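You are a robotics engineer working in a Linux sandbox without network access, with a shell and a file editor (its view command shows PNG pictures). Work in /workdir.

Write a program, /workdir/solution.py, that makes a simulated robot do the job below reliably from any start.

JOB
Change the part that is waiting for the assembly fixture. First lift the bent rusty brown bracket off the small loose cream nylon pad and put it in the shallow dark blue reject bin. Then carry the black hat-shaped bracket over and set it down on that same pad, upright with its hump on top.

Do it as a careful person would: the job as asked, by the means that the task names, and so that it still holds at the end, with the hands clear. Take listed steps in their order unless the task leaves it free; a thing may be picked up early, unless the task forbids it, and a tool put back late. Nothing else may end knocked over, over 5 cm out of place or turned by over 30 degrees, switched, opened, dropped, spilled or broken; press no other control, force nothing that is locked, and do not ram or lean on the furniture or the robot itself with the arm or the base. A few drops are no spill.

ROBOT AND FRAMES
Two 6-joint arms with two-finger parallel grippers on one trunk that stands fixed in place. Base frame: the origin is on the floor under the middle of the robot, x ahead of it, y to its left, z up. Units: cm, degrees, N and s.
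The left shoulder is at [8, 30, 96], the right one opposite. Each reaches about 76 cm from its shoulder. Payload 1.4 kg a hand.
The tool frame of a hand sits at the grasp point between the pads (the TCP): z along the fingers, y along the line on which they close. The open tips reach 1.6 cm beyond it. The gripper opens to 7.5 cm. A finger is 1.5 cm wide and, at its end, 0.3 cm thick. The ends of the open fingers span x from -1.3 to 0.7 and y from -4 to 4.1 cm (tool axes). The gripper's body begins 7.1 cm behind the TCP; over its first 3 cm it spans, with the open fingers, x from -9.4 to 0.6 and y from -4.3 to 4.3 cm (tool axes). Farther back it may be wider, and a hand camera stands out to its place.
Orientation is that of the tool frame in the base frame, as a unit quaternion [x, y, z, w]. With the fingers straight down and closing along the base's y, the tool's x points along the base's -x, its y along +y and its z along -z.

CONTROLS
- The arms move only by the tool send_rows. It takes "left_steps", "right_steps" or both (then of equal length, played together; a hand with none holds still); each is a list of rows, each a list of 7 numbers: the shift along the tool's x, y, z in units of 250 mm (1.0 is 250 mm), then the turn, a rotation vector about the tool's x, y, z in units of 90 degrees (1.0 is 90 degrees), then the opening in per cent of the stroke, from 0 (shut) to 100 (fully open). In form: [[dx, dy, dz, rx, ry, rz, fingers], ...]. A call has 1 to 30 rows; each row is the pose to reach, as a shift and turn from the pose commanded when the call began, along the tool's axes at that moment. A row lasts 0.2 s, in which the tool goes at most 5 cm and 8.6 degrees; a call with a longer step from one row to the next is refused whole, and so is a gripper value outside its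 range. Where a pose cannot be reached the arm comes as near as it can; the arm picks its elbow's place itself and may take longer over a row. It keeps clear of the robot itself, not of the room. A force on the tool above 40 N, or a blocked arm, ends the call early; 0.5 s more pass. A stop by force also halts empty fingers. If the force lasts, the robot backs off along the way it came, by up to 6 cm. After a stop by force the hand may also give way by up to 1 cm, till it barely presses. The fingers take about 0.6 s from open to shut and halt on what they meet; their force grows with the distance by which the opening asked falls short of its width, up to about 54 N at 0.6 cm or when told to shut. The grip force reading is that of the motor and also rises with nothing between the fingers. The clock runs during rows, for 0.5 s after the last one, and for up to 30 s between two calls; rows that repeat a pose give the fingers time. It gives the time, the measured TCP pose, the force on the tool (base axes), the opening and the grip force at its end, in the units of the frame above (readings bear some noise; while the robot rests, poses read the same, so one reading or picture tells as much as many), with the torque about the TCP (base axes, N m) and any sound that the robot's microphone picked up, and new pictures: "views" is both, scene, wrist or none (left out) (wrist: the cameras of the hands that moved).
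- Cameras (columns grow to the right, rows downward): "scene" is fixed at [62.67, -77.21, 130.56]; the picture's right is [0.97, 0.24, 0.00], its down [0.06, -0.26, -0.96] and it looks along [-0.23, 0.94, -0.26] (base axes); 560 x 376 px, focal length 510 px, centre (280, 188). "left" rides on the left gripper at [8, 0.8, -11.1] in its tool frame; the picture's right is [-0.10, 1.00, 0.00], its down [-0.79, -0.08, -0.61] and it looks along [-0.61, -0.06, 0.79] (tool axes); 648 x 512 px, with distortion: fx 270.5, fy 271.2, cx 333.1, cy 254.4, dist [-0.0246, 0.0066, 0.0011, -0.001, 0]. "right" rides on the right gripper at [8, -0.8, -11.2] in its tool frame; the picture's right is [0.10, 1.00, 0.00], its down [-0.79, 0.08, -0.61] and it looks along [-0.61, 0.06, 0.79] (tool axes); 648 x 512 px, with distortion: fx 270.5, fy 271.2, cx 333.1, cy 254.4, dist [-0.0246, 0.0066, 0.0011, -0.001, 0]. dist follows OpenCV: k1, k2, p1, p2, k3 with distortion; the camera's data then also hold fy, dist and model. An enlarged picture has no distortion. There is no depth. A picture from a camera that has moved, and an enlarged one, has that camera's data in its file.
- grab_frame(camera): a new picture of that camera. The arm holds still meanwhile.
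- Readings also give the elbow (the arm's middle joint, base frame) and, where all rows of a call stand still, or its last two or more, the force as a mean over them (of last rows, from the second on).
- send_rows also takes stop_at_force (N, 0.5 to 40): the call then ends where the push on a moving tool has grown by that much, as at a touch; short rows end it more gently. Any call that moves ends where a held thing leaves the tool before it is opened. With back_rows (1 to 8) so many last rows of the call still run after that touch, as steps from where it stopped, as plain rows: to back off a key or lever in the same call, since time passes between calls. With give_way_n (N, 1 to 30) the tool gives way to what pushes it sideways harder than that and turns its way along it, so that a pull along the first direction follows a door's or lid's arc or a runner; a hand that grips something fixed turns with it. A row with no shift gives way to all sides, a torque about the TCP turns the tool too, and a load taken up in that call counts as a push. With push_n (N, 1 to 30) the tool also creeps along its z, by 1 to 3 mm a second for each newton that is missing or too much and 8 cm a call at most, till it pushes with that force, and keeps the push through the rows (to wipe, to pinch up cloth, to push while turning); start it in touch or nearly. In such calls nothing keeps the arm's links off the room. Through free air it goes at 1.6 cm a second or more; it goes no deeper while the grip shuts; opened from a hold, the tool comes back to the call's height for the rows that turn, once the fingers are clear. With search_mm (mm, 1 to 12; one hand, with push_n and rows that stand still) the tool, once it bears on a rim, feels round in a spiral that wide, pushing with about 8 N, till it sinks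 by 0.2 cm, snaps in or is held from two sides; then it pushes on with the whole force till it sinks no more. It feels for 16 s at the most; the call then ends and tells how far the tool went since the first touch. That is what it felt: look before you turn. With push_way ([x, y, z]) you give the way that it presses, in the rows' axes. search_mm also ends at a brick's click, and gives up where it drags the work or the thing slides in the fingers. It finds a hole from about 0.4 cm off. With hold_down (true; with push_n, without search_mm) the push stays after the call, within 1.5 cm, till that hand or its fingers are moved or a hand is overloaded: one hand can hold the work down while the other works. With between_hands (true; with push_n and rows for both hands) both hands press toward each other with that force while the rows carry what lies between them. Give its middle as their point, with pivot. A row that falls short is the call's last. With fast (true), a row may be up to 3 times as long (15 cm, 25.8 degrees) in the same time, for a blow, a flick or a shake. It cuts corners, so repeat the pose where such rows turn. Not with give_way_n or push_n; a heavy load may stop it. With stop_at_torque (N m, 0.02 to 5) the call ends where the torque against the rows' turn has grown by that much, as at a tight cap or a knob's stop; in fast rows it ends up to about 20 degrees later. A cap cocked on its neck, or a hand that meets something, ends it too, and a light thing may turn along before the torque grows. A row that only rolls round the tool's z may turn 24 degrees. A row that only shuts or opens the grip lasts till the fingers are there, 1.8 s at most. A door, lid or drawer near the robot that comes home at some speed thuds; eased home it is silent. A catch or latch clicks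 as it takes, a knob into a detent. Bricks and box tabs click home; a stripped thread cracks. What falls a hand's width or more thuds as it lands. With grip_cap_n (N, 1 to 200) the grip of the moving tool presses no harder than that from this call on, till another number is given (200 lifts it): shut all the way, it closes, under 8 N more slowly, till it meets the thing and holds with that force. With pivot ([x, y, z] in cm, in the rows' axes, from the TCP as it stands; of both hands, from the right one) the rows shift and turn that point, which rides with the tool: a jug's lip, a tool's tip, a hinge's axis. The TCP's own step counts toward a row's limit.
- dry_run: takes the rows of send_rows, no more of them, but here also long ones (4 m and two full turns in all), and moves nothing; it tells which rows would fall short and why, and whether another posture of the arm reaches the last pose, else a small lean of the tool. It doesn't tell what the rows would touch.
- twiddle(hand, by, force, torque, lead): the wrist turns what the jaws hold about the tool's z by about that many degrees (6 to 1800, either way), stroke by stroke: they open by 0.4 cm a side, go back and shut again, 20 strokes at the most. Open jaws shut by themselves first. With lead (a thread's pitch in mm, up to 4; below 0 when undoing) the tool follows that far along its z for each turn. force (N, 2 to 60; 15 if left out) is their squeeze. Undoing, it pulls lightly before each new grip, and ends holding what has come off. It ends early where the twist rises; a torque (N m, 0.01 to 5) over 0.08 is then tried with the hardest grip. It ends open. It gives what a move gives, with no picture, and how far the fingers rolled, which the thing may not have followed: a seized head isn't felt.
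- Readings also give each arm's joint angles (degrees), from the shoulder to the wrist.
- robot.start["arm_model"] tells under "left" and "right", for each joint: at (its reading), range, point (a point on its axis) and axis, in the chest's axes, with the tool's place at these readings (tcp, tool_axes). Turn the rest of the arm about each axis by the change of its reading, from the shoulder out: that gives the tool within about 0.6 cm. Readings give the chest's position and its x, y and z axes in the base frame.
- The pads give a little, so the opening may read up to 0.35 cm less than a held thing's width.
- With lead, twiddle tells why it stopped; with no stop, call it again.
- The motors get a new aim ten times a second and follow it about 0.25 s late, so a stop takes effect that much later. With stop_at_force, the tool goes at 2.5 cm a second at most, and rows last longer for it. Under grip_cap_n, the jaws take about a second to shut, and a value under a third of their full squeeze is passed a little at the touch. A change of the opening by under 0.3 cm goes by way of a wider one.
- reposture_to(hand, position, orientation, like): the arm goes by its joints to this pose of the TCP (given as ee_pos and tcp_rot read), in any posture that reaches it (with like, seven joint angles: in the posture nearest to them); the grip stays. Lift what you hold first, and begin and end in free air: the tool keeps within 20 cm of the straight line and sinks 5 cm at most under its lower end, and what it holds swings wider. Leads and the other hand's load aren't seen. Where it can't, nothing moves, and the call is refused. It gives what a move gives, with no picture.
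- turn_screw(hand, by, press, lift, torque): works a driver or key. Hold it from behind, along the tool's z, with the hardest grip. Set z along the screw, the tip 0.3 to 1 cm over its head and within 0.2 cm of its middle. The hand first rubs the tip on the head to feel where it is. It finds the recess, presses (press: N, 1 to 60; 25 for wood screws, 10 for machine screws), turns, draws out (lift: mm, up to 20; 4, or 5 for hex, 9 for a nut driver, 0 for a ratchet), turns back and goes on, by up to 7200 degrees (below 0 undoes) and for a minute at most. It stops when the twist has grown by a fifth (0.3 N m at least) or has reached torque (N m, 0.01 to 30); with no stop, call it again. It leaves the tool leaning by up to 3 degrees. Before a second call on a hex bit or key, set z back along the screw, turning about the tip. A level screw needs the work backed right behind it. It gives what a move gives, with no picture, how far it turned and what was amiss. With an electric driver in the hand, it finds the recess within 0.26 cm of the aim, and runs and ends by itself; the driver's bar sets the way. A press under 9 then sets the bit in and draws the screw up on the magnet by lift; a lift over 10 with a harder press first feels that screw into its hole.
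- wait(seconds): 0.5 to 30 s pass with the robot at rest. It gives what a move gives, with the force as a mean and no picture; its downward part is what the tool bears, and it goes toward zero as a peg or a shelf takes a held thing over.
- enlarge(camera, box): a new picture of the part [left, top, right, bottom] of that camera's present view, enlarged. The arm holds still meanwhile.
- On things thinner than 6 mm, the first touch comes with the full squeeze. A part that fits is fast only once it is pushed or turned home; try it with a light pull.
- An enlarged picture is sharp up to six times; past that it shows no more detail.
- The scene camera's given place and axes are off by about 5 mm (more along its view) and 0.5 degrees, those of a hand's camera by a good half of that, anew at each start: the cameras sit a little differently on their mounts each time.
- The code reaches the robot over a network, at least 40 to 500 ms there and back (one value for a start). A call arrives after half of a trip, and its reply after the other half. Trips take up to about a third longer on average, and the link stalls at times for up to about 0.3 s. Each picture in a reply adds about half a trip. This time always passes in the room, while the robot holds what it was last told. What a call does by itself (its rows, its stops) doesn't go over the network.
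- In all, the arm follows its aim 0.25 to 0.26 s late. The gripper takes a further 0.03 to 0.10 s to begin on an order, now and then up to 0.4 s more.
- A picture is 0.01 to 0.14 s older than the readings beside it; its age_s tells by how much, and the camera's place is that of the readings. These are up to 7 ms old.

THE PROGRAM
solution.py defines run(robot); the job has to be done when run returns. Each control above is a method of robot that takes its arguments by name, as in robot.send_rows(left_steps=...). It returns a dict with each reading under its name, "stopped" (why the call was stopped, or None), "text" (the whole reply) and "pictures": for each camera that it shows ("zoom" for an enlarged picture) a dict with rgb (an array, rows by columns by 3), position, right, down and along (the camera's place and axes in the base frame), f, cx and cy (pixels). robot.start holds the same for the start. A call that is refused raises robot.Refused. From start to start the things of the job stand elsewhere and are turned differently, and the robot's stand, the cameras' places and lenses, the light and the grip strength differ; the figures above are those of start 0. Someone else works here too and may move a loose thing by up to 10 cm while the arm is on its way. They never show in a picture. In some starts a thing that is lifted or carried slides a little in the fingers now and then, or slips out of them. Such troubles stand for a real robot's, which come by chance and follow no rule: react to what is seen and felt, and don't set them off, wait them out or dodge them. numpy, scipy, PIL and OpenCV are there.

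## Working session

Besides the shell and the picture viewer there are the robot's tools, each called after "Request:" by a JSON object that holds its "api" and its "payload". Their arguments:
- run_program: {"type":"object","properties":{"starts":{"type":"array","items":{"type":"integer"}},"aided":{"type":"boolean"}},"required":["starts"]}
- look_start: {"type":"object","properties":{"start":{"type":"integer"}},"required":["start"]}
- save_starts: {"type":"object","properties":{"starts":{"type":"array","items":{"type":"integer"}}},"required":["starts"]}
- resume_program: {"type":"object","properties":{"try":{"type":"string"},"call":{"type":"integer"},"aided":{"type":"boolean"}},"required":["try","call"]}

Start 0 reads:
t: 0.0
left_ee_pos: [30.7, 29.86, 87.06]
left_tcp_rot: [0.004, 1.0, -0.001, 0.004]
left_wrist_force: [0.3, -0.3, -0.3]
left_wrist_torque: [-0.01, -0.02, -0.01]
left_finger_gap: 7.5
left_grasp_force: 0.0
left_joint angles: [0.3, 9.1, 0.0, 120.3, 50.1, 89.9, -0.2]
left_elbow: [12.22, 30.0, 122.1]
right_ee_pos: [30.89, -30.0, 88.45]
right_tcp_rot: [-0.001, 1.0, 0.003, 0.007]
right_wrist_force: [-0.3, -0.9, -0.1]
right_wrist_torque: [0.01, -0.01, 0.02]
right_finger_gap: 7.5
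right_grasp_force: 0.0
right_joint angles: [-0.2, 7.9, 0.0, 118.2, 53.1, 89.6, -0.3]
right_elbow: [11.59, -29.99, 122.2]
chest position: [-0.02, -0.01, 95.98]
chest axes: [[1.0, 0.0, 0.0], [0.0, 1.0, 0.0], [0.0, 0.0, 1.0]]
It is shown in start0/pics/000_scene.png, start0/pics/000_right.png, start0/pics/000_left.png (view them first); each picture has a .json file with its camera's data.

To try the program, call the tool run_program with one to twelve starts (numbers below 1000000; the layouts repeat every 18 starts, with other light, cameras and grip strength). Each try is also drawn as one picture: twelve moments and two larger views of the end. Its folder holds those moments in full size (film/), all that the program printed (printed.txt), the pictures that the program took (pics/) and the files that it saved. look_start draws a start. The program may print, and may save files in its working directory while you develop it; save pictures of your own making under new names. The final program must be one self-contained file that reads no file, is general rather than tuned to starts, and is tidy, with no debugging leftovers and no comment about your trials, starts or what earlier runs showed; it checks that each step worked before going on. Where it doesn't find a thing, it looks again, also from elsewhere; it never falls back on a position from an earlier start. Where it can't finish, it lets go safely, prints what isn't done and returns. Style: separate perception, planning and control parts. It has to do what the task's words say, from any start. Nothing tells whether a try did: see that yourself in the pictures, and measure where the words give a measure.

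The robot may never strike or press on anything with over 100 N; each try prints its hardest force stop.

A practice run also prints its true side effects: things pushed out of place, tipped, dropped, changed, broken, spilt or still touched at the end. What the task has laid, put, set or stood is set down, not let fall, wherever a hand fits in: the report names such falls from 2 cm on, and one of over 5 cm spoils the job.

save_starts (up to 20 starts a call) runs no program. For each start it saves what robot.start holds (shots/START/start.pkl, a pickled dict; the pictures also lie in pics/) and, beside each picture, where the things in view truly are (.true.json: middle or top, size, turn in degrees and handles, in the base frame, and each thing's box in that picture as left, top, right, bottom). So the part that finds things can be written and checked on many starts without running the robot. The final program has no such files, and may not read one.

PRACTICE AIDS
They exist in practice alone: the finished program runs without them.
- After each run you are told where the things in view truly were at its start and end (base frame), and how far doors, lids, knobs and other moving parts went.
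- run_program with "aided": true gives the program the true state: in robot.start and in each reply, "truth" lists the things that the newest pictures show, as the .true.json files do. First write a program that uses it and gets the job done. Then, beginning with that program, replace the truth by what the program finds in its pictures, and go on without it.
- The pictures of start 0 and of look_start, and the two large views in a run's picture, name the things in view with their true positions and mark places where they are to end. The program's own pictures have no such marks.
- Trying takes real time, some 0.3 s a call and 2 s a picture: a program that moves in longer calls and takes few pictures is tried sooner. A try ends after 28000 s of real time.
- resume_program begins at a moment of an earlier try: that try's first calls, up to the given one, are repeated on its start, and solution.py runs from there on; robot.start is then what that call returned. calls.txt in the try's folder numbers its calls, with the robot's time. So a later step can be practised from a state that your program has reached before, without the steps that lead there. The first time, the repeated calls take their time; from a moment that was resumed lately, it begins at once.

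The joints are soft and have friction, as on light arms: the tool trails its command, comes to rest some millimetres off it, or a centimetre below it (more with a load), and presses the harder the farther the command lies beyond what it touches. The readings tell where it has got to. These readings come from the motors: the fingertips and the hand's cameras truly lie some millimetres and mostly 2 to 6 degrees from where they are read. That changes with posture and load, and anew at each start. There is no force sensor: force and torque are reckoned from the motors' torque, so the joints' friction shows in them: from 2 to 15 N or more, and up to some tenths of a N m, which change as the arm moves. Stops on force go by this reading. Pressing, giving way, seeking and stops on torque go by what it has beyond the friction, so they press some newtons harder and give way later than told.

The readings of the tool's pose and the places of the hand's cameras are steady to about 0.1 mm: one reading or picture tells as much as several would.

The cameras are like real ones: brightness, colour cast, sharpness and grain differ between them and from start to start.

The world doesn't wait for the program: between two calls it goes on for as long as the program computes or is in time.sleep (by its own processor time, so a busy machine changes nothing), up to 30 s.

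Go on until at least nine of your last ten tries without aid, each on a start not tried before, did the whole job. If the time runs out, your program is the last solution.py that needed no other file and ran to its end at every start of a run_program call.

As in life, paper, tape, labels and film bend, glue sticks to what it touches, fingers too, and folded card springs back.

```bash
cd /workdir && ls -laR . | head -50 && cat start0/pics/*.json; nproc; python3 -c "import cv2, scipy, numpy; print(cv2.__version__, scipy.__version__, numpy.__version__)"; pip list 2>/dev/null
```

```text
.:
total 16
drwxr-xr-x  4 agent agent 4096 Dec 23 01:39 .
drwxr-xr-x 22 root  root  4096 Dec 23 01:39 ..
drwxr-xr-x  2 agent agent 4096 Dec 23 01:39 pics
drwxr-xr-x  3 agent agent 4096 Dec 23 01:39 start0

./pics:
total 8
drwxr-xr-x 2 agent agent 4096 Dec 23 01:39 .
drwxr-xr-x 4 agent agent 4096 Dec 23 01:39 ..

./start0:
total 12
drwxr-xr-x 3 agent agent 4096 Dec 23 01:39 .
drwxr-xr-x 4 agent agent 4096 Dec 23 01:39 ..
drwxr-xr-x 2 agent agent 4096 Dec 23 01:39 pics

./start0/pics:
total 1192
drwxr-xr-x 2 agent agent   4096 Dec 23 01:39 .
drwxr-xr-x 3 agent agent   4096 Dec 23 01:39 ..
-rw-r--r-- 1 agent agent    273 Jan  1  1970 000_left.json
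-rw-r--r-- 1 agent agent 444753 Jan  1  1970 000_left.png
-rw-r--r-- 1 agent agent    272 Jan  1  1970 000_right.json
-rw-r--r-- 1 agent agent 454322 Jan  1  1970 000_right.png
-rw-r--r-- 1 agent agent    196 Jan  1  1970 000_scene.json
-rw-r--r-- 1 agent agent 295255 Jan  1  1970 000_scene.png
{"position": [22.6, 30.75, 98.24], "right": [0.107, 0.9942, -0.0006], "down": [0.7815, -0.0837, 0.6184], "along": [0.6148, -0.0667, -0.7859], "f": 270.5, "cx": 333.1, "cy": 254.4, "fy": 271.2, "dist": [-0.0246, 0.0066, 0.0011, -0.001, 0], "model": "radial", "age_s": 0.051}{"position": [22.76, -30.82, 99.36], "right": [-0.0996, 0.995, 0.0039], "down": [0.7774, 0.0754, 0.6244], "along": [0.6211, 0.0653, -0.7811], "f": 270.5, "cx": 333.1, "cy": 254.4, "fy": 271.2, "dist": [-0.0246, 0.0066, 0.0011, -0.001, 0], "model": "radial", "age_s": 0.02}{"position": [62.67, -77.21, 130.56], "right": [0.9717, 0.2362, 0.0], "down": [0.0625, -0.2571, -0.9643], "along": [-0.2278, 0.9371, -0.2646], "f": 509.5, "cx": 280.0, "cy": 188.0, "age_s": 0.018}2
4.12.0 1.16.1 2.3.5
```

View /workdir/start0/pics/000_scene.png

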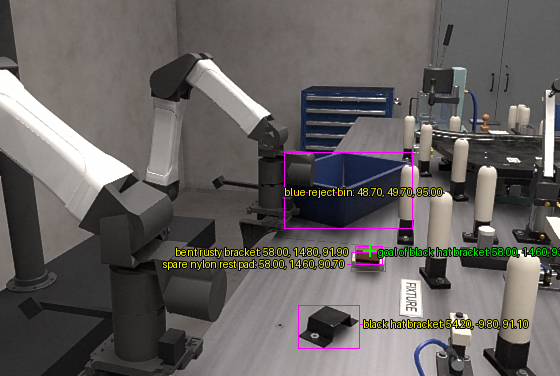

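View /workdir/start0/pics/000_right.png

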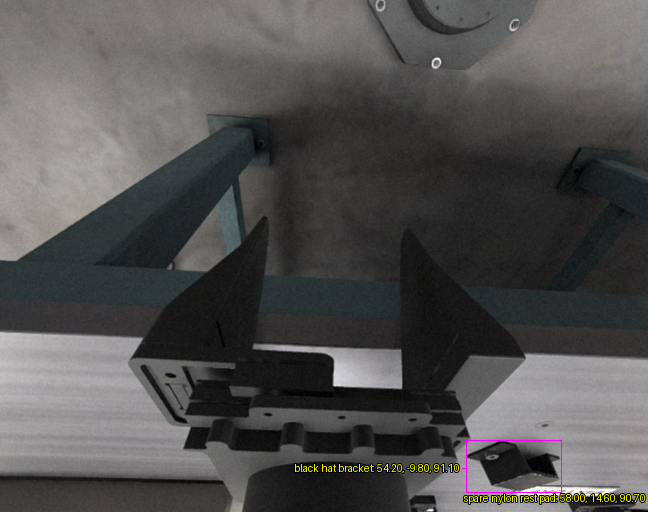

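View /workdir/start0/pics/000_left.png

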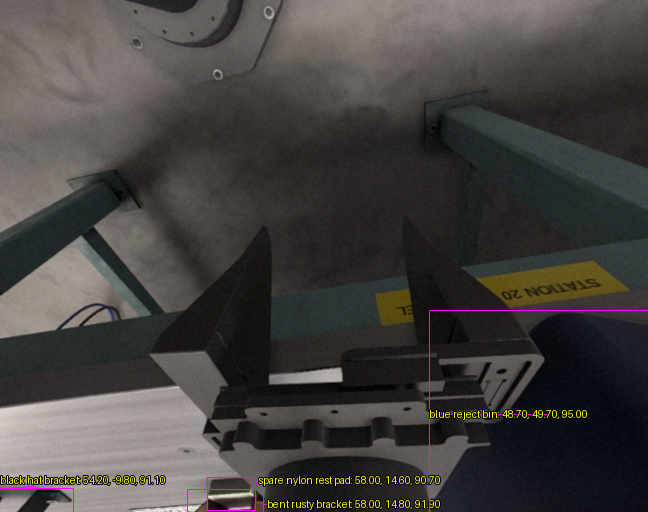

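Request:
{"api": "save_starts", "payload": {"starts": [0,1,2,3,4,5,6,7,8,9,10,11,12,13,14,15,16,17]}}

```text
shots/0: start.pkl, pics/000_scene.true.json, pics/000_right.true.json, pics/000_left.true.json
shots/1: start.pkl, pics/000_scene.true.json, pics/000_right.true.json, pics/000_left.true.json
shots/2: start.pkl, pics/000_scene.true.json, pics/000_right.true.json, pics/000_left.true.json
shots/3: start.pkl, pics/000_scene.true.json, pics/000_right.true.json, pics/000_left.true.json
shots/4: start.pkl, pics/000_scene.true.json, pics/000_right.true.json, pics/000_left.true.json
shots/5: start.pkl, pics/000_scene.true.json, pics/000_right.true.json, pics/000_left.true.json
shots/6: start.pkl, pics/000_scene.true.json, pics/000_right.true.json, pics/000_left.true.json
shots/7: start.pkl, pics/000_scene.true.json, pics/000_right.true.json, pics/000_left.true.json
shots/8: start.pkl, pics/000_scene.true.json, pics/000_right.true.json, pics/000_left.true.json
shots/9: start.pkl, pics/000_scene.true.json, pics/000_right.true.json, pics/000_left.true.json
shots/10: start.pkl, pics/000_scene.true.json, pics/000_right.true.json, pics/000_left.true.json
shots/11: start.pkl, pics/000_scene.true.json, pics/000_right.true.json, pics/000_left.true.json
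shots/12: start.pkl, pics/000_scene.true.json, pics/000_right.true.json, pics/000_left.true.json
shots/13: start.pkl, pics/000_scene.true.json, pics/000_right.true.json, pics/000_left.true.json
shots/14: start.pkl, pics/000_scene.true.json, pics/000_right.true.json, pics/000_left.true.json
shots/15: start.pkl, pics/000_scene.true.json, pics/000_right.true.json, pics/000_left.true.json
shots/16: start.pkl, pics/000_scene.true.json, pics/000_right.true.json, pics/000_left.true.json
shots/17: start.pkl, pics/000_scene.true.json, pics/000_right.true.json, pics/000_left.true.json
```

```bash
cd /workdir && ls shots/0 shots/0/pics && cat shots/0/pics/000_scene.true.json && python3 -c "
import pickle
s=pickle.load(open('shots/0/start.pkl','rb'))
for k,v in s.items():
    if k=='pictures':
        for c,p in v.items(): print(c,{a:(b if a!='rgb' else b.shape) for a,b in p.items()})
    else: print(k,repr(v))
"
```

```text
shots/0:
pics
start.pkl

shots/0/pics:
000_left.json
000_left.png
000_left.true.json
000_right.json
000_right.png
000_right.true.json
000_scene.json
000_scene.png
000_scene.true.json
{"time_s": 0.0, "things": [{"name": "bent rusty bracket", "centre": [58.0, 14.8, 91.9], "size": [9.0, 4.4, 2.2], "yaw": -90.0, "tilt": 10, "foot_top_z": [90.0, 93.8], "box": [355, 246, 382, 264]}, {"name": "blue reject bin", "centre": [48.7, 49.7, 95.0], "size": [21.0, 33.0, 10.0], "yaw": -25.0, "tilt": 0, "foot_top_z": [90.0, 100.0], "box": [284, 152, 412, 228]}, {"name": "black hat bracket", "centre": [54.2, -9.8, 91.1], "size": [9.0, 4.4, 2.2], "yaw": 64.0, "tilt": 0, "foot_top_z": [90.0, 92.2], "box": [298, 305, 359, 348]}, {"name": "spare nylon rest pad", "centre": [58.0, 14.6, 90.7], "size": [4.6, 6.0, 1.4], "yaw": -90.0, "tilt": 0, "foot_top_z": [90.0, 91.4], "box": [351, 252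, 385, 271]}]}stopped None
text 't: 0.0\nleft_ee_pos: [30.7, 29.86, 87.06]\nleft_tcp_rot: [0.004, 1.0, -0.001, 0.004]\nleft_wrist_force: [0.3, -0.3, -0.3]\nleft_wrist_torque: [-0.01, -0.02, -0.01]\nleft_finger_gap: 7.5\nleft_grasp_force: 0.0\nleft_joint angles: [0.3, 9.1, 0.0, 120.3, 50.1, 89.9, -0.2]\nleft_elbow: [12.22, 30.0, 122.1]\nright_ee_pos: [30.89, -30.0, 88.45]\nright_tcp_rot: [-0.001, 1.0, 0.003, 0.007]\nright_wrist_force: [-0.3, -0.9, -0.1]\nright_wrist_torque: [0.01, -0.01, 0.02]\nright_finger_gap: 7.5\nright_grasp_force: 0.0\nright_joint angles: [-0.2, 7.9, 0.0, 118.2, 53.1, 89.6, -0.3]\nright_elbow: [11.59, -29.99, 122.2]\nchest position: [-0.02, -0.01, 95.98]\nchest axes: [[1.0, 0.0, 0.0], [0.0, 1.0, 0.0], [0.0, 0.0, 1.0]]'
t 0.0
left_ee_pos [30.7, 29.86, 87.06]
left_tcp_rot [0.004, 1.0, -0.001, 0.004]
left_wrist_force [0.3, -0.3, -0.3]
left_wrist_torque [-0.01, -0.02, -0.01]
left_finger_gap 7.5
left_grasp_force 0.0
left_joint angles [0.3, 9.1, 0.0, 120.3, 50.1, 89.9, -0.2]
left_elbow [12.22, 30.0, 122.1]
right_ee_pos [30.89, -30.0, 88.45]
right_tcp_rot [-0.001, 1.0, 0.003, 0.007]
right_wrist_force [-0.3, -0.9, -0.1]
right_wrist_torque [0.01, -0.01, 0.02]
right_finger_gap 7.5
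right_grasp_force 0.0
right_joint angles [-0.2, 7.9, 0.0, 118.2, 53.1, 89.6, -0.3]
right_elbow [11.59, -29.99, 122.2]
chest position [-0.02, -0.01, 95.98]
chest axes [[1.0, 0.0, 0.0], [0.0, 1.0, 0.0], [0.0, 0.0, 1.0]]
scene {'position': array([ 62.67, -77.21, 130.56]), 'right': array([0.9717, 0.2362, 0.    ]), 'down': array([ 0.0625, -0.2571, -0.9643]), 'along': array([-0.2278,  0.9371, -0.2646]), 'f': 509.5, 'cx': 280.0, 'cy': 188.0, 'age_s': 0.018, 'rgb': (376, 560, 3)}
right {'position': array([ 22.76, -30.82,  99.36]), 'right': array([-0.0996,  0.995 ,  0.0039]), 'down': array([0.7774, 0.0754, 0.6244]), 'along': array([ 0.6211,  0.0653, -0.7811]), 'f': 270.5, 'cx': 333.1, 'cy': 254.4, 'fy': 271.2, 'dist': array([-0.0246,  0.0066,  0.0011, -0.001 ,  0.    ]), 'model': 'radial', 'age_s': 0.02, 'rgb': (512, 648, 3)}
left {'position': array([22.6 , 30.75, 98.24]), 'right': array([ 1.070e-01,  9.942e-01, -6.000e-04]), 'down': array([ 0.7815, -0.0837,  0.6184]), 'along': array([ 0.6148, -0.0667, -0.7859]), 'f': 270.5, 'cx': 333.1, 'cy': 254.4, 'fy': 271.2, 'dist': array([-0.0246,  0.0066,  0.0011, -0.001 ,  0.    ]), 'model': 'radial', 'age_s': 0.051, 'rgb': (512, 648, 3)}
arm_model {'left': {'at': [0.31, 9.14, 0.0, 120.35, 50.11, 89.94, -0.2], 'range': [[-148.0, 173.0], [-88.0, 118.0], [0.0, 0.0], [2.0, 175.0], [-88.0, 88.0], [2.0, 178.0], [-118.0, 118.0]], 'point': [[6.0, 30.0, -4.09], [8.0, 29.99, 0.0], [8.0, 29.99, 0.0], [12.19, 29.96, 26.06], [34.92, 29.84, 15.12], [38.92, 29.82, 7.74], [34.99, 29.84, 4.19]], 'axis': [[0.0, 0.0, -1.0], [0.0055, 1.0, 0.0], [0.0, 0.0, 0.0], [0.0055, 1.0, 0.0], [0.0055, 1.0, 0.0], [1.0, -0.0055, 0.007], [-0.007, 0.001, 1.0]], 'slides': [False, False, False, False, False, False, False], 'tcp': [30.69, 29.86, -8.94], 'tool_axes': [[-0.9999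, 0.0091, -0.007], [0.0091, 1.0, -0.0009], [0.007, -0.001, -1.0]]}, 'right': {'at': [-0.15, 7.86, 0.0, 118.24, 53.07, 89.65, -0.29], 'range': [[-148.0, 173.0], [-88.0, 118.0], [0.0, 0.0], [2.0, 175.0], [-88.0, 88.0], [2.0, 178.0], [-118.0, 118.0]], 'point': [[6.0, -30.0, -4.09], [8.0, -30.0, 0.0], [8.0, -30.0, 0.0], [11.61, -30.01, 26.15], [34.94, -30.07, 16.56], [39.0, -30.09, 9.22], [35.1, -30.06, 5.64]], 'axis': [[0.0, 0.0, 1.0], [0.0026, 1.0, 0.0], [0.0, 0.0, 0.0], [0.0026, 1.0, 0.0], [0.0026, 1.0, 0.0], [-0.9999, 0.0026, -0.0145], [0.0145, 0.0061, -0.9999]], 'slides': [False, False, False, False, False, False, False], 'tcp': [30.89, -29.99, -7.53], 'tool_axes': [[-0.9999, -0.0024, -0.0145], [-0.0025, 1.0, 0.0061], [0.0145, 0.0061, -0.9999]]}}
```

```bash
cd /workdir && python3 -c "
import pickle, json
for i in range(18):
    s=pickle.load(open(f'shots/{i}/start.pkl','rb'))
    p=s['pictures']['scene']
    print(i, p['position'],p['along'],p['f'], s['left_ee_pos'], s['right_ee_pos'], s['chest position'])
    t=json.load(open(f'shots/{i}/pics/000_scene.true.json'))
    for x in (t if isinstance(t,list) else t.get('things',t)):
        print('    ',x)
"
```

```text
0 [ 62.67 -77.21 130.56] [-0.2278  0.9371 -0.2646] 509.5 [30.7, 29.86, 87.06] [30.89, -30.0, 88.45] [-0.02, -0.01, 95.98]
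     {'name': 'bent rusty bracket', 'centre': [58.0, 14.8, 91.9], 'size': [9.0, 4.4, 2.2], 'yaw': -90.0, 'tilt': 10, 'foot_top_z': [90.0, 93.8], 'box': [355, 246, 382, 264]}
     {'name': 'blue reject bin', 'centre': [48.7, 49.7, 95.0], 'size': [21.0, 33.0, 10.0], 'yaw': -25.0, 'tilt': 0, 'foot_top_z': [90.0, 100.0], 'box': [284, 152, 412, 228]}
     {'name': 'black hat bracket', 'centre': [54.2, -9.8, 91.1], 'size': [9.0, 4.4, 2.2], 'yaw': 64.0, 'tilt': 0, 'foot_top_z': [90.0, 92.2], 'box': [298, 305, 359, 348]}
     {'name': 'spare nylon rest pad', 'centre': [58.0, 14.6, 90.7], 'size': [4.6, 6.0, 1.4], 'yaw': -90.0, 'tilt': 0, 'foot_top_z': [90.0, 91.4], 'box': [351, 252, 385, 271]}
1 [ 36.08 -73.3  148.44] [ 0.0968  0.9191 -0.3819] 516.5 [23.67, 46.28, 103.44] [30.82, -30.03, 88.43] [0.0, 0.0, 96.01]
     {'name': 'bent rusty bracket', 'centre': [58.0, 13.1, 91.9], 'size': [9.0, 4.4, 2.2], 'yaw': -90.0, 'tilt': 10, 'foot_top_z': [90.0, 93.8], 'box': [332, 269, 363, 289]}
     {'name': 'blue reject bin', 'centre': [48.9, 42.3, 95.0], 'size': [21.0, 33.0, 10.0], 'yaw': -18.0, 'tilt': 0, 'foot_top_z': [90.0, 100.0], 'box': [222, 160, 339, 256]}
     {'name': 'black hat bracket', 'centre': [58.1, 2.2, 91.1], 'size': [9.0, 4.4, 2.2], 'yaw': -10.0, 'tilt': 0, 'foot_top_z': [90.0, 92.2], 'box': [335, 302, 386, 329]}
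     {'name': 'spare nylon rest pad', 'centre': [58.0, 12.9, 90.7], 'size': [4.6, 6.0, 1.4], 'yaw': -90.0, 'tilt': 0, 'foot_top_z': [90.0, 91.4], 'box': [330, 275, 364, 294]}
     {'name': 'fixture clamp switch', 'centre': [68.3, -44.0, 98.8], 'handles': [[68.3, -44.0, 99.5]], 'moves': 'turns', 'axis': [0.0, 0.0, -1.0], 'pivot': [68.3, -44.0, 97.6], 'now': 0.0, 'shut_open': [0.0, 90.0]}
2 [ 88.92 -70.61 130.91] [-0.5407  0.7924 -0.2823] 471.4 [30.85, 30.07, 88.52] [30.66, -30.18, 88.46] [-0.0, -0.01, 96.0]
     {'name': 'bent rusty bracket', 'centre': [63.0, -13.3, 91.9], 'size': [9.0, 4.4, 2.2], 'yaw': -90.0, 'tilt': 11, 'foot_top_z': [90.0, 93.8], 'box': [327, 304, 378, 336]}
     {'name': 'blue reject bin', 'centre': [52.7, 15.2, 95.0], 'size': [21.0, 33.0, 10.0], 'yaw': -11.0, 'tilt': 0, 'foot_top_z': [90.0, 100.0], 'box': [276, 180, 459, 288]}
     {'name': 'black hat bracket', 'centre': [50.6, -19.0, 91.1], 'size': [9.0, 4.4, 2.2], 'yaw': 58.0, 'tilt': 0, 'foot_top_z': [90.0, 92.2], 'box': [233, 300, 297, 336]}
     {'name': 'spare nylon rest pad', 'centre': [63.0, -13.5, 90.7], 'size': [4.6, 6.0, 1.4], 'yaw': -90.0, 'tilt': 0, 'foot_top_z': [90.0, 91.4], 'box': [328, 319, 377, 345]}
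3 [137.89 -75.51 149.26] [-0.739   0.5729 -0.3545] 516.5 [39.74, 29.97, 88.62] [39.62, -29.97, 88.54] [0.02, 0.0, 95.99]
     {'name': 'bent rusty bracket', 'centre': [68.0, -16.9, 91.9], 'size': [9.0, 4.4, 2.2], 'yaw': -90.0, 'tilt': 10, 'foot_top_z': [90.0, 93.8], 'box': [271, 285, 315, 308]}
     {'name': 'blue reject bin', 'centre': [60.6, 13.2, 95.0], 'size': [21.0, 33.0, 10.0], 'yaw': -9.0, 'tilt': 0, 'foot_top_z': [90.0, 100.0], 'box': [289, 187, 453, 279]}
     {'name': 'black hat bracket', 'centre': [58.2, -23.9, 91.1], 'size': [9.0, 4.4, 2.2], 'yaw': -89.0, 'tilt': 0, 'foot_top_z': [90.0, 92.2], 'box': [216, 279, 263, 307]}
     {'name': 'spare nylon rest pad', 'centre': [68.0, -17.1, 90.7], 'size': [4.6, 6.0, 1.4], 'yaw': -90.0, 'tilt': 0, 'foot_top_z': [90.0, 91.4], 'box': [276, 295, 312, 314]}
4 [131.4   -9.82 127.81] [-0.9753  0.0795 -0.2062] 516.5 [29.06, 37.74, 88.87] [30.73, -29.82, 88.3] [0.0, 0.0, 95.99]
     {'name': 'bent rusty bracket', 'centre': [58.0, -5.0, 91.9], 'size': [9.0, 4.4, 2.2], 'yaw': -90.0, 'tilt': 10, 'foot_top_z': [90.0, 93.8], 'box': [257, 307, 302, 338]}
     {'name': 'blue reject bin', 'centre': [49.2, 24.0, 95.0], 'size': [21.0, 33.0, 10.0], 'yaw': 167.0, 'tilt': 0, 'foot_top_z': [90.0, 100.0], 'box': [334, 227, 560, 328]}
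     {'name': 'black hat bracket', 'centre': [51.0, -32.8, 91.1], 'size': [9.0, 4.4, 2.2], 'yaw': -68.0, 'tilt': 0, 'foot_top_z': [90.0, 92.2], 'box': [69, 300, 131, 331]}
     {'name': 'spare nylon rest pad', 'centre': [58.0, -5.2, 90.7], 'size': [4.6, 6.0, 1.4], 'yaw': -90.0, 'tilt': 0, 'foot_top_z': [90.0, 91.4], 'box': [257, 320, 288, 342]}
5 [122.98 -15.   137.27] [-0.9424  0.0951 -0.3206] 516.5 [30.6, 29.98, 103.26] [23.71, -46.12, 103.37] [-0.0, 0.01, 96.0]
     {'name': 'bent rusty bracket', 'centre': [53.0, -7.3, 91.9], 'size': [9.0, 4.4, 2.2], 'yaw': -90.0, 'tilt': 11, 'foot_top_z': [90.0, 93.8], 'box': [258, 306, 316, 338]}
     {'name': 'blue reject bin', 'centre': [47.5, 17.0, 95.0], 'size': [21.0, 33.0, 10.0], 'yaw': 7.0, 'tilt': 0, 'foot_top_z': [90.0, 100.0], 'box': [313, 220, 560, 346]}
     {'name': 'black hat bracket', 'centre': [41.9, -16.5, 91.1], 'size': [9.0, 4.4, 2.2], 'yaw': -96.0, 'tilt': 0, 'foot_top_z': [90.0, 92.2], 'box': [202, 281, 255, 304]}
     {'name': 'spare nylon rest pad', 'centre': [53.0, -7.5, 90.7], 'size': [4.6, 6.0, 1.4], 'yaw': -90.0, 'tilt': 0, 'foot_top_z': [90.0, 91.4], 'box': [272, 322, 303, 343]}
6 [112.71  49.58 130.96] [-0.8717 -0.4372 -0.2211] 516.5 [30.62, 29.97, 103.32] [23.71, -46.26, 103.49] [-0.0, 0.01, 96.0]
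     {'name': 'bent rusty bracket', 'centre': [53.0, -6.1, 91.9], 'size': [9.0, 4.4, 2.2], 'yaw': -90.0, 'tilt': 11, 'foot_top_z': [90.0, 93.8], 'box': [112, 300, 162, 338]}
     {'name': 'blue reject bin', 'centre': [43.3, 26.5, 95.0], 'size': [21.0, 33.0, 10.0], 'yaw': -13.0, 'tilt': 0, 'foot_top_z': [90.0, 100.0], 'box': [223, 248, 492, 376]}
     {'name': 'black hat bracket', 'centre': [41.7, -25.2, 91.1], 'size': [9.0, 4.4, 2.2], 'yaw': -55.0, 'tilt': 0, 'foot_top_z': [90.0, 92.2], 'box': [82, 267, 132, 287]}
     {'name': 'spare nylon rest pad', 'centre': [53.0, -6.3, 90.7], 'size': [4.6, 6.0, 1.4], 'yaw': -90.0, 'tilt': 0, 'foot_top_z': [90.0, 91.4], 'box': [119, 316, 145, 337]}
7 [133.47  29.39 128.83] [-0.9359 -0.2979 -0.188 ] 516.5 [29.37, 37.59, 88.51] [30.28, -30.13, 88.48] [-0.02, -0.0, 95.99]
     {'name': 'bent rusty bracket', 'centre': [58.0, -9.5, 91.9], 'size': [9.0, 4.4, 2.2], 'yaw': -90.0, 'tilt': 11, 'foot_top_z': [90.0, 93.8], 'box': [167, 296, 225, 328]}
     {'name': 'blue reject bin', 'centre': [51.8, 15.2, 95.0], 'size': [21.0, 33.0, 10.0], 'yaw': -132.0, 'tilt': 0, 'foot_top_z': [90.0, 100.0], 'box': [227, 238, 466, 367]}
     {'name': 'black hat bracket', 'centre': [50.6, -31.3, 91.1], 'size': [9.0, 4.4, 2.2], 'yaw': -157.0, 'tilt': 0, 'foot_top_z': [90.0, 92.2], 'box': [98, 275, 130, 299]}
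     {'name': 'spare nylon rest pad', 'centre': [58.0, -9.7, 90.7], 'size': [4.6, 6.0, 1.4], 'yaw': -90.0, 'tilt': 0, 'foot_top_z': [90.0, 91.4], 'box': [176, 308, 203, 328]}
8 [158.16 -12.14 153.91] [-0.9205  0.1322 -0.3678] 516.5 [23.43, 46.02, 103.38] [30.64, -30.0, 88.46] [-0.01, -0.0, 96.0]
     {'name': 'bent rusty bracket', 'centre': [58.0, -0.3, 91.9], 'size': [9.0, 4.4, 2.2], 'yaw': -90.0, 'tilt': 11, 'foot_top_z': [90.0, 93.8], 'box': [251, 267, 292, 288]}
     {'name': 'blue reject bin', 'centre': [49.6, 22.6, 95.0], 'size': [21.0, 33.0, 10.0], 'yaw': -1.0, 'tilt': 0, 'foot_top_z': [90.0, 100.0], 'box': [285, 200, 449, 282]}
     {'name': 'black hat bracket', 'centre': [50.5, -17.8, 91.1], 'size': [9.0, 4.4, 2.2], 'yaw': 125.0, 'tilt': 0, 'foot_top_z': [90.0, 92.2], 'box': [172, 258, 215, 283]}
     {'name': 'spare nylon rest pad', 'centre': [58.0, -0.5, 90.7], 'size': [4.6, 6.0, 1.4], 'yaw': -90.0, 'tilt': 0, 'foot_top_z': [90.0, 91.4], 'box': [261, 278, 283, 292]}
     {'name': 'fixture clamp switch', 'centre': [68.3, -44.0, 98.8], 'handles': [[68.3, -44.0, 99.5]], 'moves': 'turns', 'axis': [0.0, 0.0, -1.0], 'pivot': [68.3, -44.0, 97.6], 'now': 0.0, 'shut_open': [0.0, 90.0], 'box': [41, 287, 56, 302]}
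9 [138.54   3.23 131.66] [-0.968   0.0178 -0.2503] 502.2 [29.95, 24.61, 87.37] [30.77, -30.05, 88.47] [-0.0, 0.0, 96.0]
     {'name': 'bent rusty bracket', 'centre': [63.0, -4.4, 91.9], 'size': [9.0, 4.4, 2.2], 'yaw': -90.0, 'tilt': 11, 'foot_top_z': [90.0, 93.8], 'box': [198, 286, 253, 317]}
     {'name': 'blue reject bin', 'centre': [50.3, 35.3, 95.0], 'size': [21.0, 33.0, 10.0], 'yaw': -179.0, 'tilt': 0, 'foot_top_z': [90.0, 100.0], 'box': [342, 209, 560, 299]}
     {'name': 'black hat bracket', 'centre': [64.7, -27.5, 91.1], 'size': [9.0, 4.4, 2.2], 'yaw': 0.0, 'tilt': 0, 'foot_top_z': [90.0, 92.2], 'box': [61, 298, 108, 331]}
     {'name': 'spare nylon rest pad', 'centre': [63.0, -4.6, 90.7], 'size': [4.6, 6.0, 1.4], 'yaw': -90.0, 'tilt': 0, 'foot_top_z': [90.0, 91.4], 'box': [210, 300, 239, 319]}
10 [122.93 -31.73 141.63] [-0.8999  0.2822 -0.3326] 499.2 [30.63, 30.17, 103.34] [23.64, -46.26, 103.42] [-0.0, -0.01, 95.99]
     {'name': 'bent rusty bracket', 'centre': [53.0, 9.4, 91.9], 'size': [9.0, 4.4, 2.2], 'yaw': -90.0, 'tilt': 10, 'foot_top_z': [90.0, 93.8], 'box': [345, 293, 377, 315]}
     {'name': 'blue reject bin', 'centre': [45.8, 34.4, 95.0], 'size': [21.0, 33.0, 10.0], 'yaw': -7.0, 'tilt': 0, 'foot_top_z': [90.0, 100.0], 'box': [370, 207, 560, 303]}
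     {'name': 'black hat bracket', 'centre': [41.1, -3.8, 91.1], 'size': [9.0, 4.4, 2.2], 'yaw': -79.0, 'tilt': 0, 'foot_top_z': [90.0, 92.2], 'box': [258, 275, 308, 303]}
     {'name': 'spare nylon rest pad', 'centre': [53.0, 9.2, 90.7], 'size': [4.6, 6.0, 1.4], 'yaw': -90.0, 'tilt': 0, 'foot_top_z': [90.0, 91.4], 'box': [352, 300, 376, 324]}
     {'name': 'fixture clamp switch', 'centre': [63.3, -49.0, 98.8], 'handles': [[63.3, -49.0, 99.5]], 'moves': 'turns', 'axis': [0.0, 0.0, -1.0], 'pivot': [63.3, -49.0, 97.6], 'now': 0.0, 'shut_open': [0.0, 90.0], 'box': [0, 368, 8, 376]}
11 [ 95.94 -59.55 135.45] [-0.6697  0.6701 -0.3202] 483.6 [23.52, 46.06, 103.4] [30.75, -30.25, 88.47] [-0.01, -0.0, 96.01]
     {'name': 'bent rusty bracket', 'centre': [58.0, 0.3, 91.9], 'size': [9.0, 4.4, 2.2], 'yaw': -90.0, 'tilt': 11, 'foot_top_z': [90.0, 93.8], 'box': [347, 288, 399, 317]}
     {'name': 'blue reject bin', 'centre': [46.7, 33.6, 95.0], 'size': [21.0, 33.0, 10.0], 'yaw': 3.0, 'tilt': 0, 'foot_top_z': [90.0, 100.0], 'box': [336, 167, 496, 268]}
     {'name': 'black hat bracket', 'centre': [48.3, -14.0, 91.1], 'size': [9.0, 4.4, 2.2], 'yaw': -62.0, 'tilt': 0, 'foot_top_z': [90.0, 92.2], 'box': [248, 302, 291, 343]}
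     {'name': 'spare nylon rest pad', 'centre': [58.0, 0.1, 90.7], 'size': [4.6, 6.0, 1.4], 'yaw': -90.0, 'tilt': 0, 'foot_top_z': [90.0, 91.4], 'box': [350, 301, 396, 325]}
12 [152.46  36.31 134.83] [-0.9182 -0.3462 -0.1926] 516.5 [30.57, 30.2, 103.34] [23.73, -46.13, 103.38] [0.01, -0.02, 96.01]
     {'name': 'bent rusty bracket', 'centre': [53.0, -21.1, 91.9], 'size': [9.0, 4.4, 2.2], 'yaw': -90.0, 'tilt': 11, 'foot_top_z': [90.0, 93.8], 'box': [178, 266, 221, 290]}
     {'name': 'blue reject bin', 'centre': [46.7, 8.5, 95.0], 'size': [21.0, 33.0, 10.0], 'yaw': 8.0, 'tilt': 0, 'foot_top_z': [90.0, 100.0], 'box': [244, 230, 416, 312]}
     {'name': 'black hat bracket', 'centre': [42.3, -43.7, 91.1], 'size': [9.0, 4.4, 2.2], 'yaw': -27.0, 'tilt': 0, 'foot_top_z': [90.0, 92.2], 'box': [125, 247, 146, 264]}
     {'name': 'spare nylon rest pad', 'centre': [53.0, -21.3, 90.7], 'size': [4.6, 6.0, 1.4], 'yaw': -90.0, 'tilt': 0, 'foot_top_z': [90.0, 91.4], 'box': [184, 275, 205, 290]}
     {'name': 'fixture clamp switch', 'centre': [63.3, -49.0, 98.8], 'handles': [[63.3, -49.0, 99.5]], 'moves': 'turns', 'axis': [0.0, 0.0, -1.0], 'pivot': [63.3, -49.0, 97.6], 'now': 0.0, 'shut_open': [0.0, 90.0], 'box': [59, 238, 77, 255]}
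     {'name': 'gun test button', 'centre': [63.3, -59.0, 98.3], 'handles': [[63.3, -59.0, 98.8]], 'moves': 'slides', 'axis': [0.0, 0.0, -1.0], 'now': -0.0, 'shut_open': [0.0, 0.4], 'box': [29, 241, 40, 248]}
13 [124.98 -38.91 128.26] [-0.877   0.4228 -0.2284] 516.5 [30.57, 30.11, 88.54] [30.63, -30.04, 88.44] [0.0, 0.01, 95.99]
     {'name': 'bent rusty bracket', 'centre': [63.0, -7.7, 91.9], 'size': [9.0, 4.4, 2.2], 'yaw': -90.0, 'tilt': 11, 'foot_top_z': [90.0, 93.8], 'box': [255, 312, 321, 340]}
     {'name': 'blue reject bin', 'centre': [52.9, 30.2, 95.0], 'size': [21.0, 33.0, 10.0], 'yaw': 16.0, 'tilt': 0, 'foot_top_z': [90.0, 100.0], 'box': [342, 200, 537, 305]}
     {'name': 'black hat bracket', 'centre': [52.2, -9.5, 91.1], 'size': [9.0, 4.4, 2.2], 'yaw': -53.0, 'tilt': 0, 'foot_top_z': [90.0, 92.2], 'box': [223, 290, 274, 324]}
     {'name': 'spare nylon rest pad', 'centre': [63.0, -7.9, 90.7], 'size': [4.6, 6.0, 1.4], 'yaw': -90.0, 'tilt': 0, 'foot_top_z': [90.0, 91.4], 'box': [265, 323, 311, 350]}
14 [ 83.41 -79.14 136.02] [-0.4743  0.8373 -0.2722] 516.5 [30.66, 29.74, 103.23] [24.22, -46.72, 103.43] [-0.02, -0.0, 96.0]
     {'name': 'bent rusty bracket', 'centre': [53.0, 5.0, 91.9], 'size': [9.0, 4.4, 2.2], 'yaw': -90.0, 'tilt': 11, 'foot_top_z': [90.0, 93.8], 'box': [340, 275, 376, 297]}
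     {'name': 'blue reject bin', 'centre': [46.8, 42.8, 95.0], 'size': [21.0, 33.0, 10.0], 'yaw': -169.0, 'tilt': 0, 'foot_top_z': [90.0, 100.0], 'box': [334, 171, 442, 253]}
     {'name': 'black hat bracket', 'centre': [42.7, -10.8, 91.1], 'size': [9.0, 4.4, 2.2], 'yaw': 177.0, 'tilt': 0, 'foot_top_z': [90.0, 92.2], 'box': [241, 299, 299, 333]}
     {'name': 'spare nylon rest pad', 'centre': [53.0, 4.8, 90.7], 'size': [4.6, 6.0, 1.4], 'yaw': -90.0, 'tilt': 0, 'foot_top_z': [90.0, 91.4], 'box': [340, 285, 379, 304]}
15 [127.99  21.75 132.31] [-0.9525 -0.1785 -0.2466] 516.5 [23.75, 46.14, 103.43] [30.24, -29.84, 88.44] [-0.0, 0.0, 95.99]
     {'name': 'bent rusty bracket', 'centre': [58.0, 1.6, 91.9], 'size': [9.0, 4.4, 2.2], 'yaw': -90.0, 'tilt': 11, 'foot_top_z': [90.0, 93.8], 'box': [214, 311, 265, 349]}
     {'name': 'blue reject bin', 'centre': [46.9, 26.8, 95.0], 'size': [21.0, 33.0, 10.0], 'yaw': -171.0, 'tilt': 0, 'foot_top_z': [90.0, 100.0], 'box': [295, 238, 539, 349]}
     {'name': 'black hat bracket', 'centre': [53.2, -24.9, 91.1], 'size': [9.0, 4.4, 2.2], 'yaw': 83.0, 'tilt': 0, 'foot_top_z': [90.0, 92.2], 'box': [63, 290, 124, 319]}
     {'name': 'spare nylon rest pad', 'centre': [58.0, 1.4, 90.7], 'size': [4.6, 6.0, 1.4], 'yaw': -90.0, 'tilt': 0, 'foot_top_z': [90.0, 91.4], 'box': [214, 327, 245, 350]}
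16 [ 75.63 -76.39 143.57] [-0.4795  0.7906 -0.3809] 507.1 [30.65, 30.09, 103.3] [23.81, -46.11, 103.37] [0.01, -0.03, 95.99]
     {'name': 'bent rusty bracket', 'centre': [53.0, -7.2, 91.9], 'size': [9.0, 4.4, 2.2], 'yaw': -90.0, 'tilt': 11, 'foot_top_z': [90.0, 93.8], 'box': [356, 297, 398, 327]}
     {'name': 'blue reject bin', 'centre': [43.4, 24.4, 95.0], 'size': [21.0, 33.0, 10.0], 'yaw': 8.0, 'tilt': 0, 'foot_top_z': [90.0, 100.0], 'box': [320, 163, 453, 273]}
     {'name': 'black hat bracket', 'centre': [36.3, -19.8, 91.1], 'size': [9.0, 4.4, 2.2], 'yaw': -14.0, 'tilt': 0, 'foot_top_z': [90.0, 92.2], 'box': [227, 307, 283, 348]}
     {'name': 'spare nylon rest pad', 'centre': [53.0, -7.4, 90.7], 'size': [4.6, 6.0, 1.4], 'yaw': -90.0, 'tilt': 0, 'foot_top_z': [90.0, 91.4], 'box': [356, 310, 399, 334]}
17 [ 94.51  70.84 135.28] [-0.5306 -0.7979 -0.2862] 516.5 [30.67, 29.79, 88.59] [39.91, -30.05, 88.48] [-0.01, -0.01, 96.0]
     {'name': 'bent rusty bracket', 'centre': [68.0, -16.6, 91.9], 'size': [9.0, 4.4, 2.2], 'yaw': -90.0, 'tilt': 11, 'foot_top_z': [90.0, 93.8], 'box': [116, 259, 156, 296]}
     {'name': 'blue reject bin', 'centre': [57.8, 16.2, 95.0], 'size': [21.0, 33.0, 10.0], 'yaw': 178.0, 'tilt': 0, 'foot_top_z': [90.0, 100.0], 'box': [163, 238, 418, 376]}
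     {'name': 'black hat bracket', 'centre': [59.8, -30.9, 91.1], 'size': [9.0, 4.4, 2.2], 'yaw': 113.0, 'tilt': 0, 'foot_top_z': [90.0, 92.2], 'box': [129, 235, 173, 257]}
     {'name': 'spare nylon rest pad', 'centre': [68.0, -16.8, 90.7], 'size': [4.6, 6.0, 1.4], 'yaw': -90.0, 'tilt': 0, 'foot_top_z': [90.0, 91.4], 'box': [116, 274, 155, 293]}
```

```bash
cd /workdir && mkdir -p dev && cat > dev/mont.py <<'E'
import pickle, json, numpy as np, cv2
S=[pickle.load(open(f'shots/{i}/start.pkl','rb')) for i in range(18)]
for k in range(2):
    ims=[]
    for i in range(9*k,9*k+9):
        im=S[i]['pictures']['scene']['rgb'][:,:,::-1].copy()
        cv2.putText(im,str(i),(5,25),0,1,(0,255,255),2)
        ims.append(im)
    cv2.imwrite(f'dev/m{k}.png',np.vstack([np.hstack(ims[3*r:3*r+3]) for r in range(3)]))
E
python3 dev/mont.py
```

```text
(no output)
```

View /workdir/dev/m0.png

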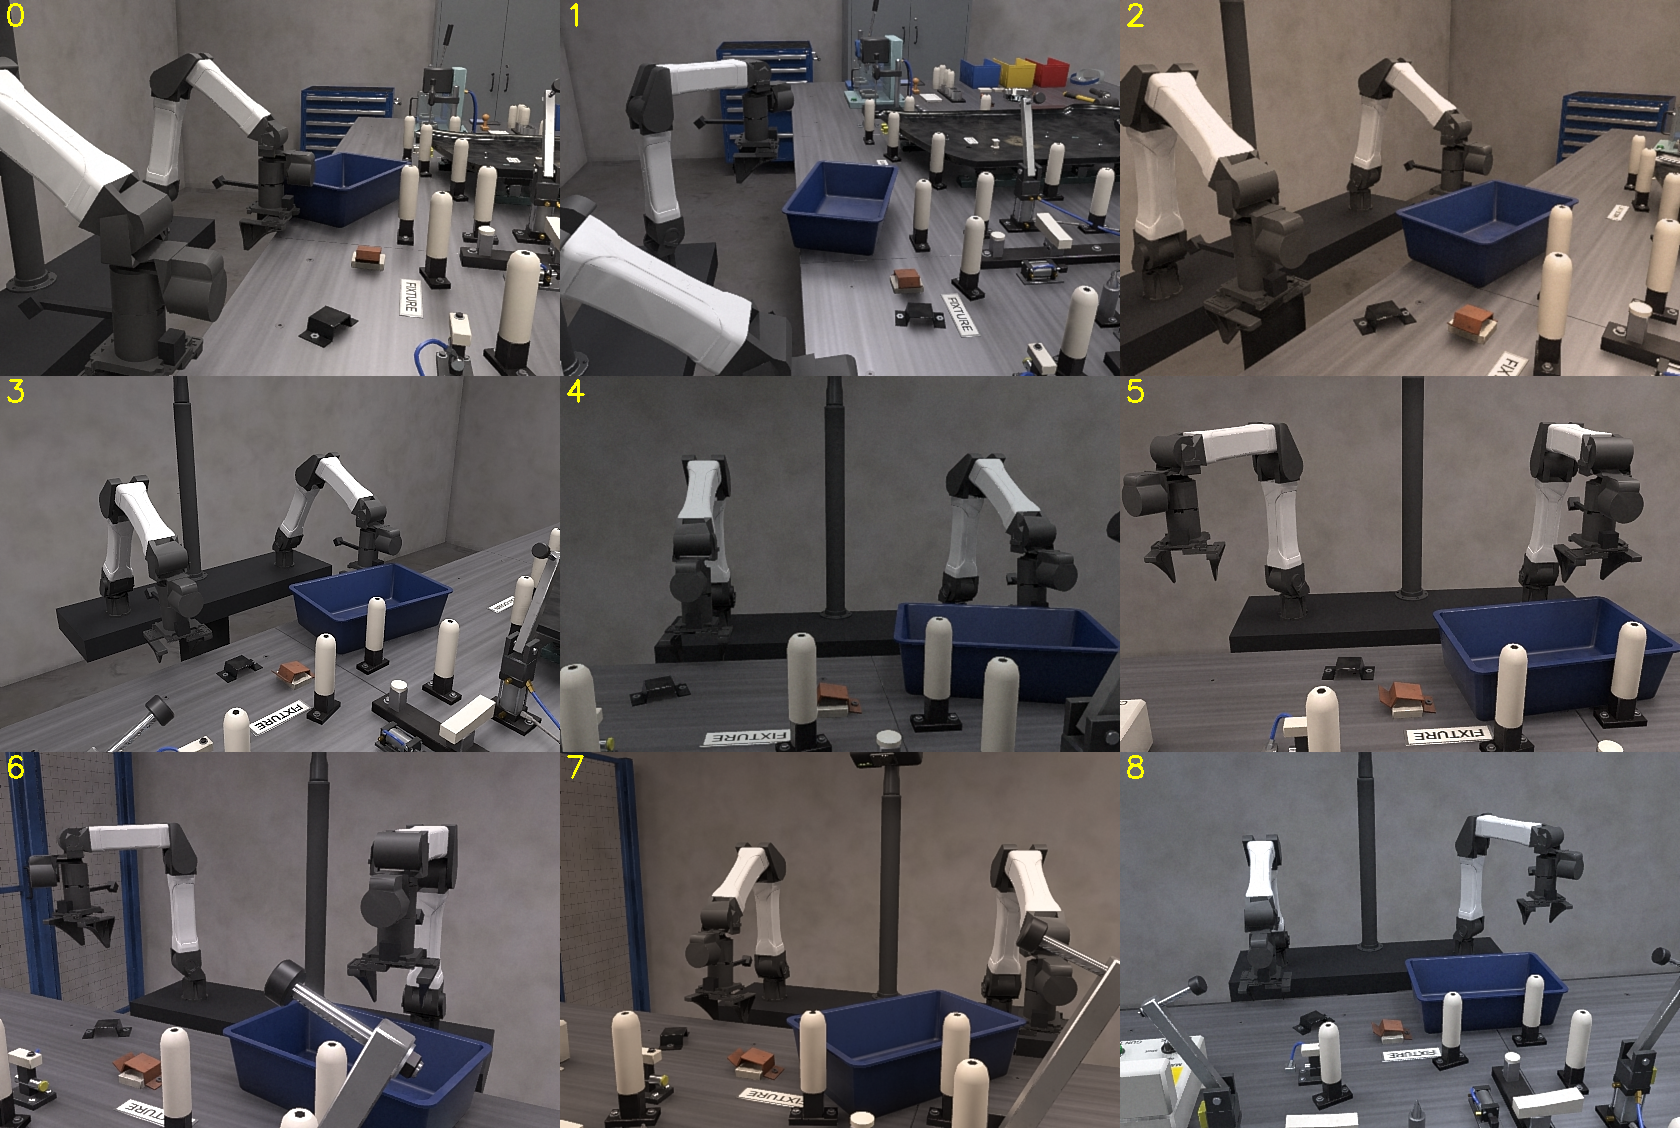

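View /workdir/dev/m1.png

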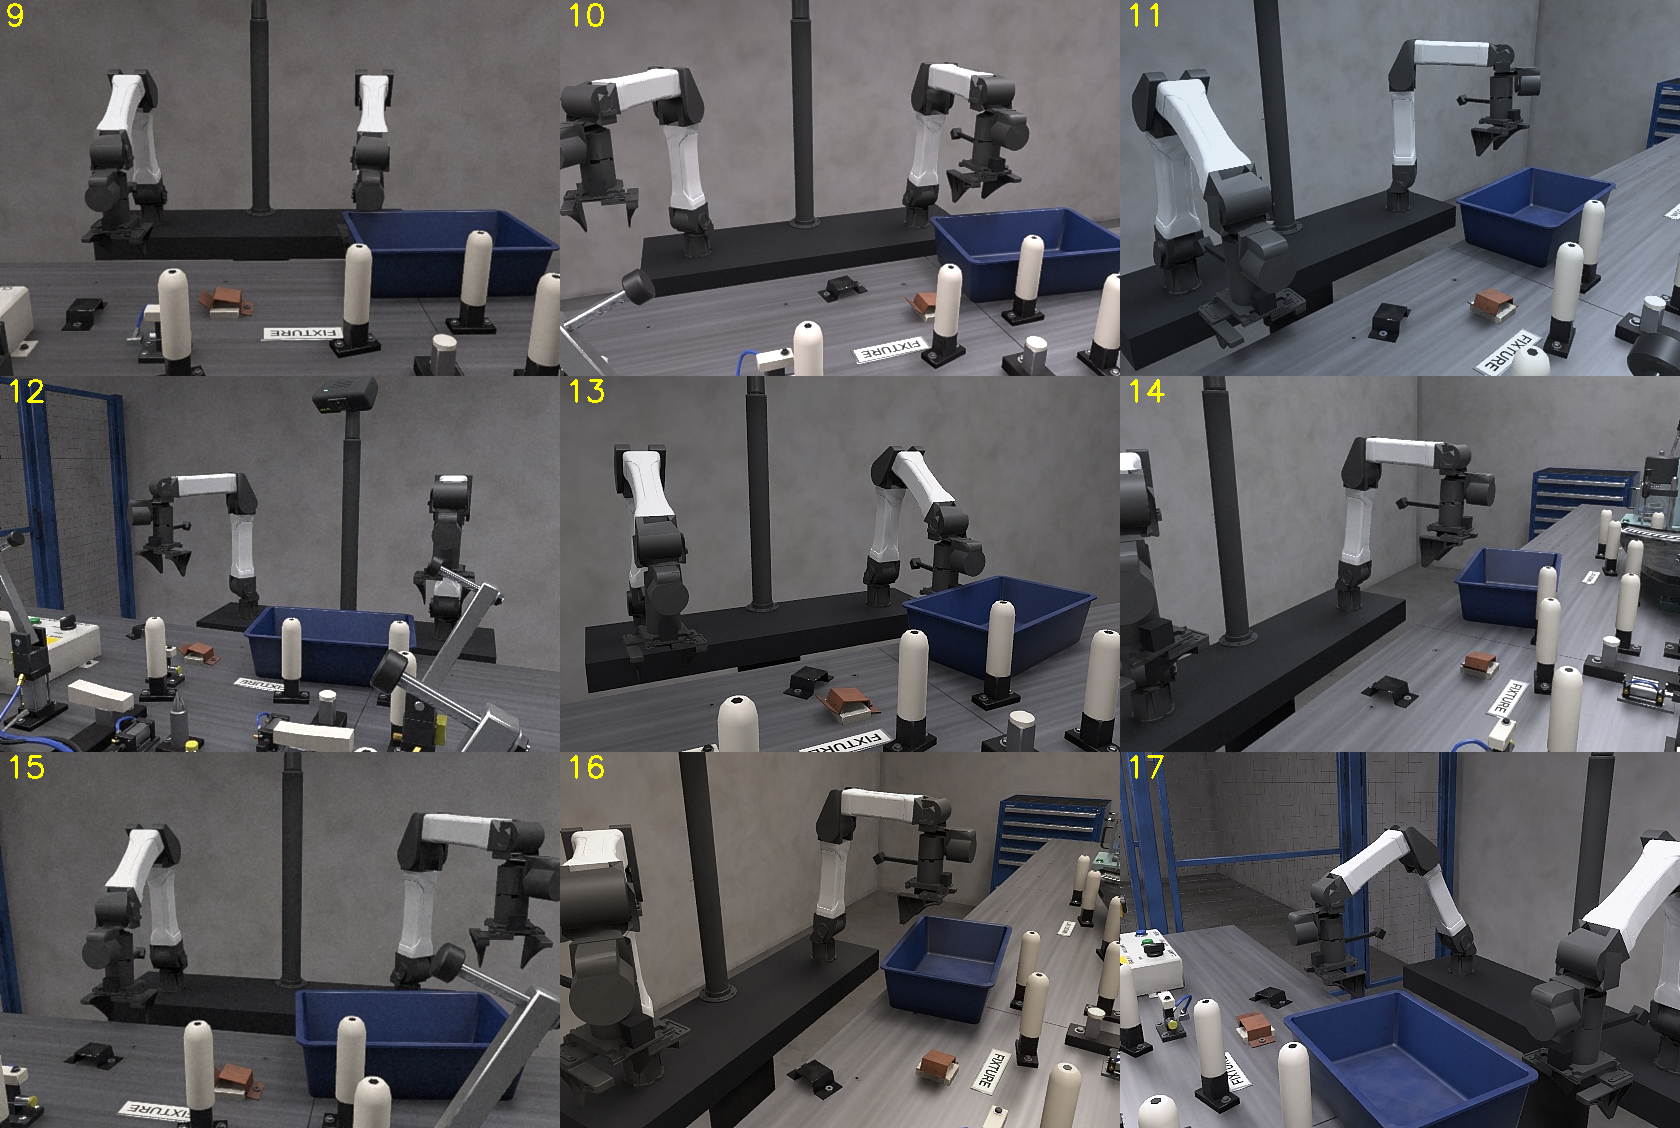

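Request:
{"api": "look_start", "payload": {"start": 6}}

```text
t: 0.0
left_ee_pos: [30.62, 29.97, 103.32]
left_tcp_rot: [0.004, 1.0, -0.001, 0.002]
left_wrist_force: [-0.2, -0.6, -0.1]
left_wrist_torque: [-0.01, 0.02, -0.02]
left_finger_gap: 7.51
left_grasp_force: 0.0
left_joint angles: [0.1, 4.8, 0.0, 87.4, 87.6, 89.9, -0.3]
left_elbow: [10.21, 30.01, 122.28]
right_ee_pos: [23.71, -46.26, 103.49]
right_tcp_rot: [0.002, 1.0, -0.005, 0.0]
right_wrist_force: [-0.8, 0.5, 0.1]
right_wrist_torque: [-0.01, -0.01, -0.05]
right_finger_gap: 7.51
right_grasp_force: 0.1
right_joint angles: [-36.1, 1.4, 0.0, 90.7, 87.6, 90.5, -35.9]
right_elbow: [8.09, -31.5, 122.4]
chest position: [-0.0, 0.01, 96.0]
chest axes: [[1.0, 0.0, 0.0], [0.0, 1.0, 0.0], [0.0, 0.0, 1.0]]
pictures: runs/002_start6/pics/000_scene.png, runs/002_start6/pics/000_right.png, runs/002_start6/pics/000_left.png
```

```bash
cd /workdir && cat > solution.py <<'E'
import numpy as np, pickle
def run(robot):
    print(robot.start.keys())
    print(robot.start['truth'])
    out=[]
    for t in robot.start['truth'] if isinstance(robot.start['truth'],list) else robot.start['truth']['things']:
        if 'bracket' in t['name']:
            c=robot.start['pictures']['scene'] if 'pictures' in robot.start else None
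            d=np.array(t['centre'])-c['position']
            u=c['cx']+c['f']*d@c['right']/(d@c['along']); v=c['cy']+c['f']*d@c['down']/(d@c['along'])
            r=robot.enlarge(camera='scene',box=[int(u-45),int(v-30),int(u+45),int(v+30)])
            print(r['text'])
            print({k:{a:(b if a!='rgb' else b.shape) for a,b in p.items()} for k,p in r['pictures'].items()})
    r=robot.dry_run(right_steps=[[0,0,-0.8,0,0,0,100],[-1,0,-0.8,0,0,0,100],[-2,0,-0.8,0,0,0,100]])
    print(r)
    print([x for x in dir(robot)])
E
```

```text
(no output)
```

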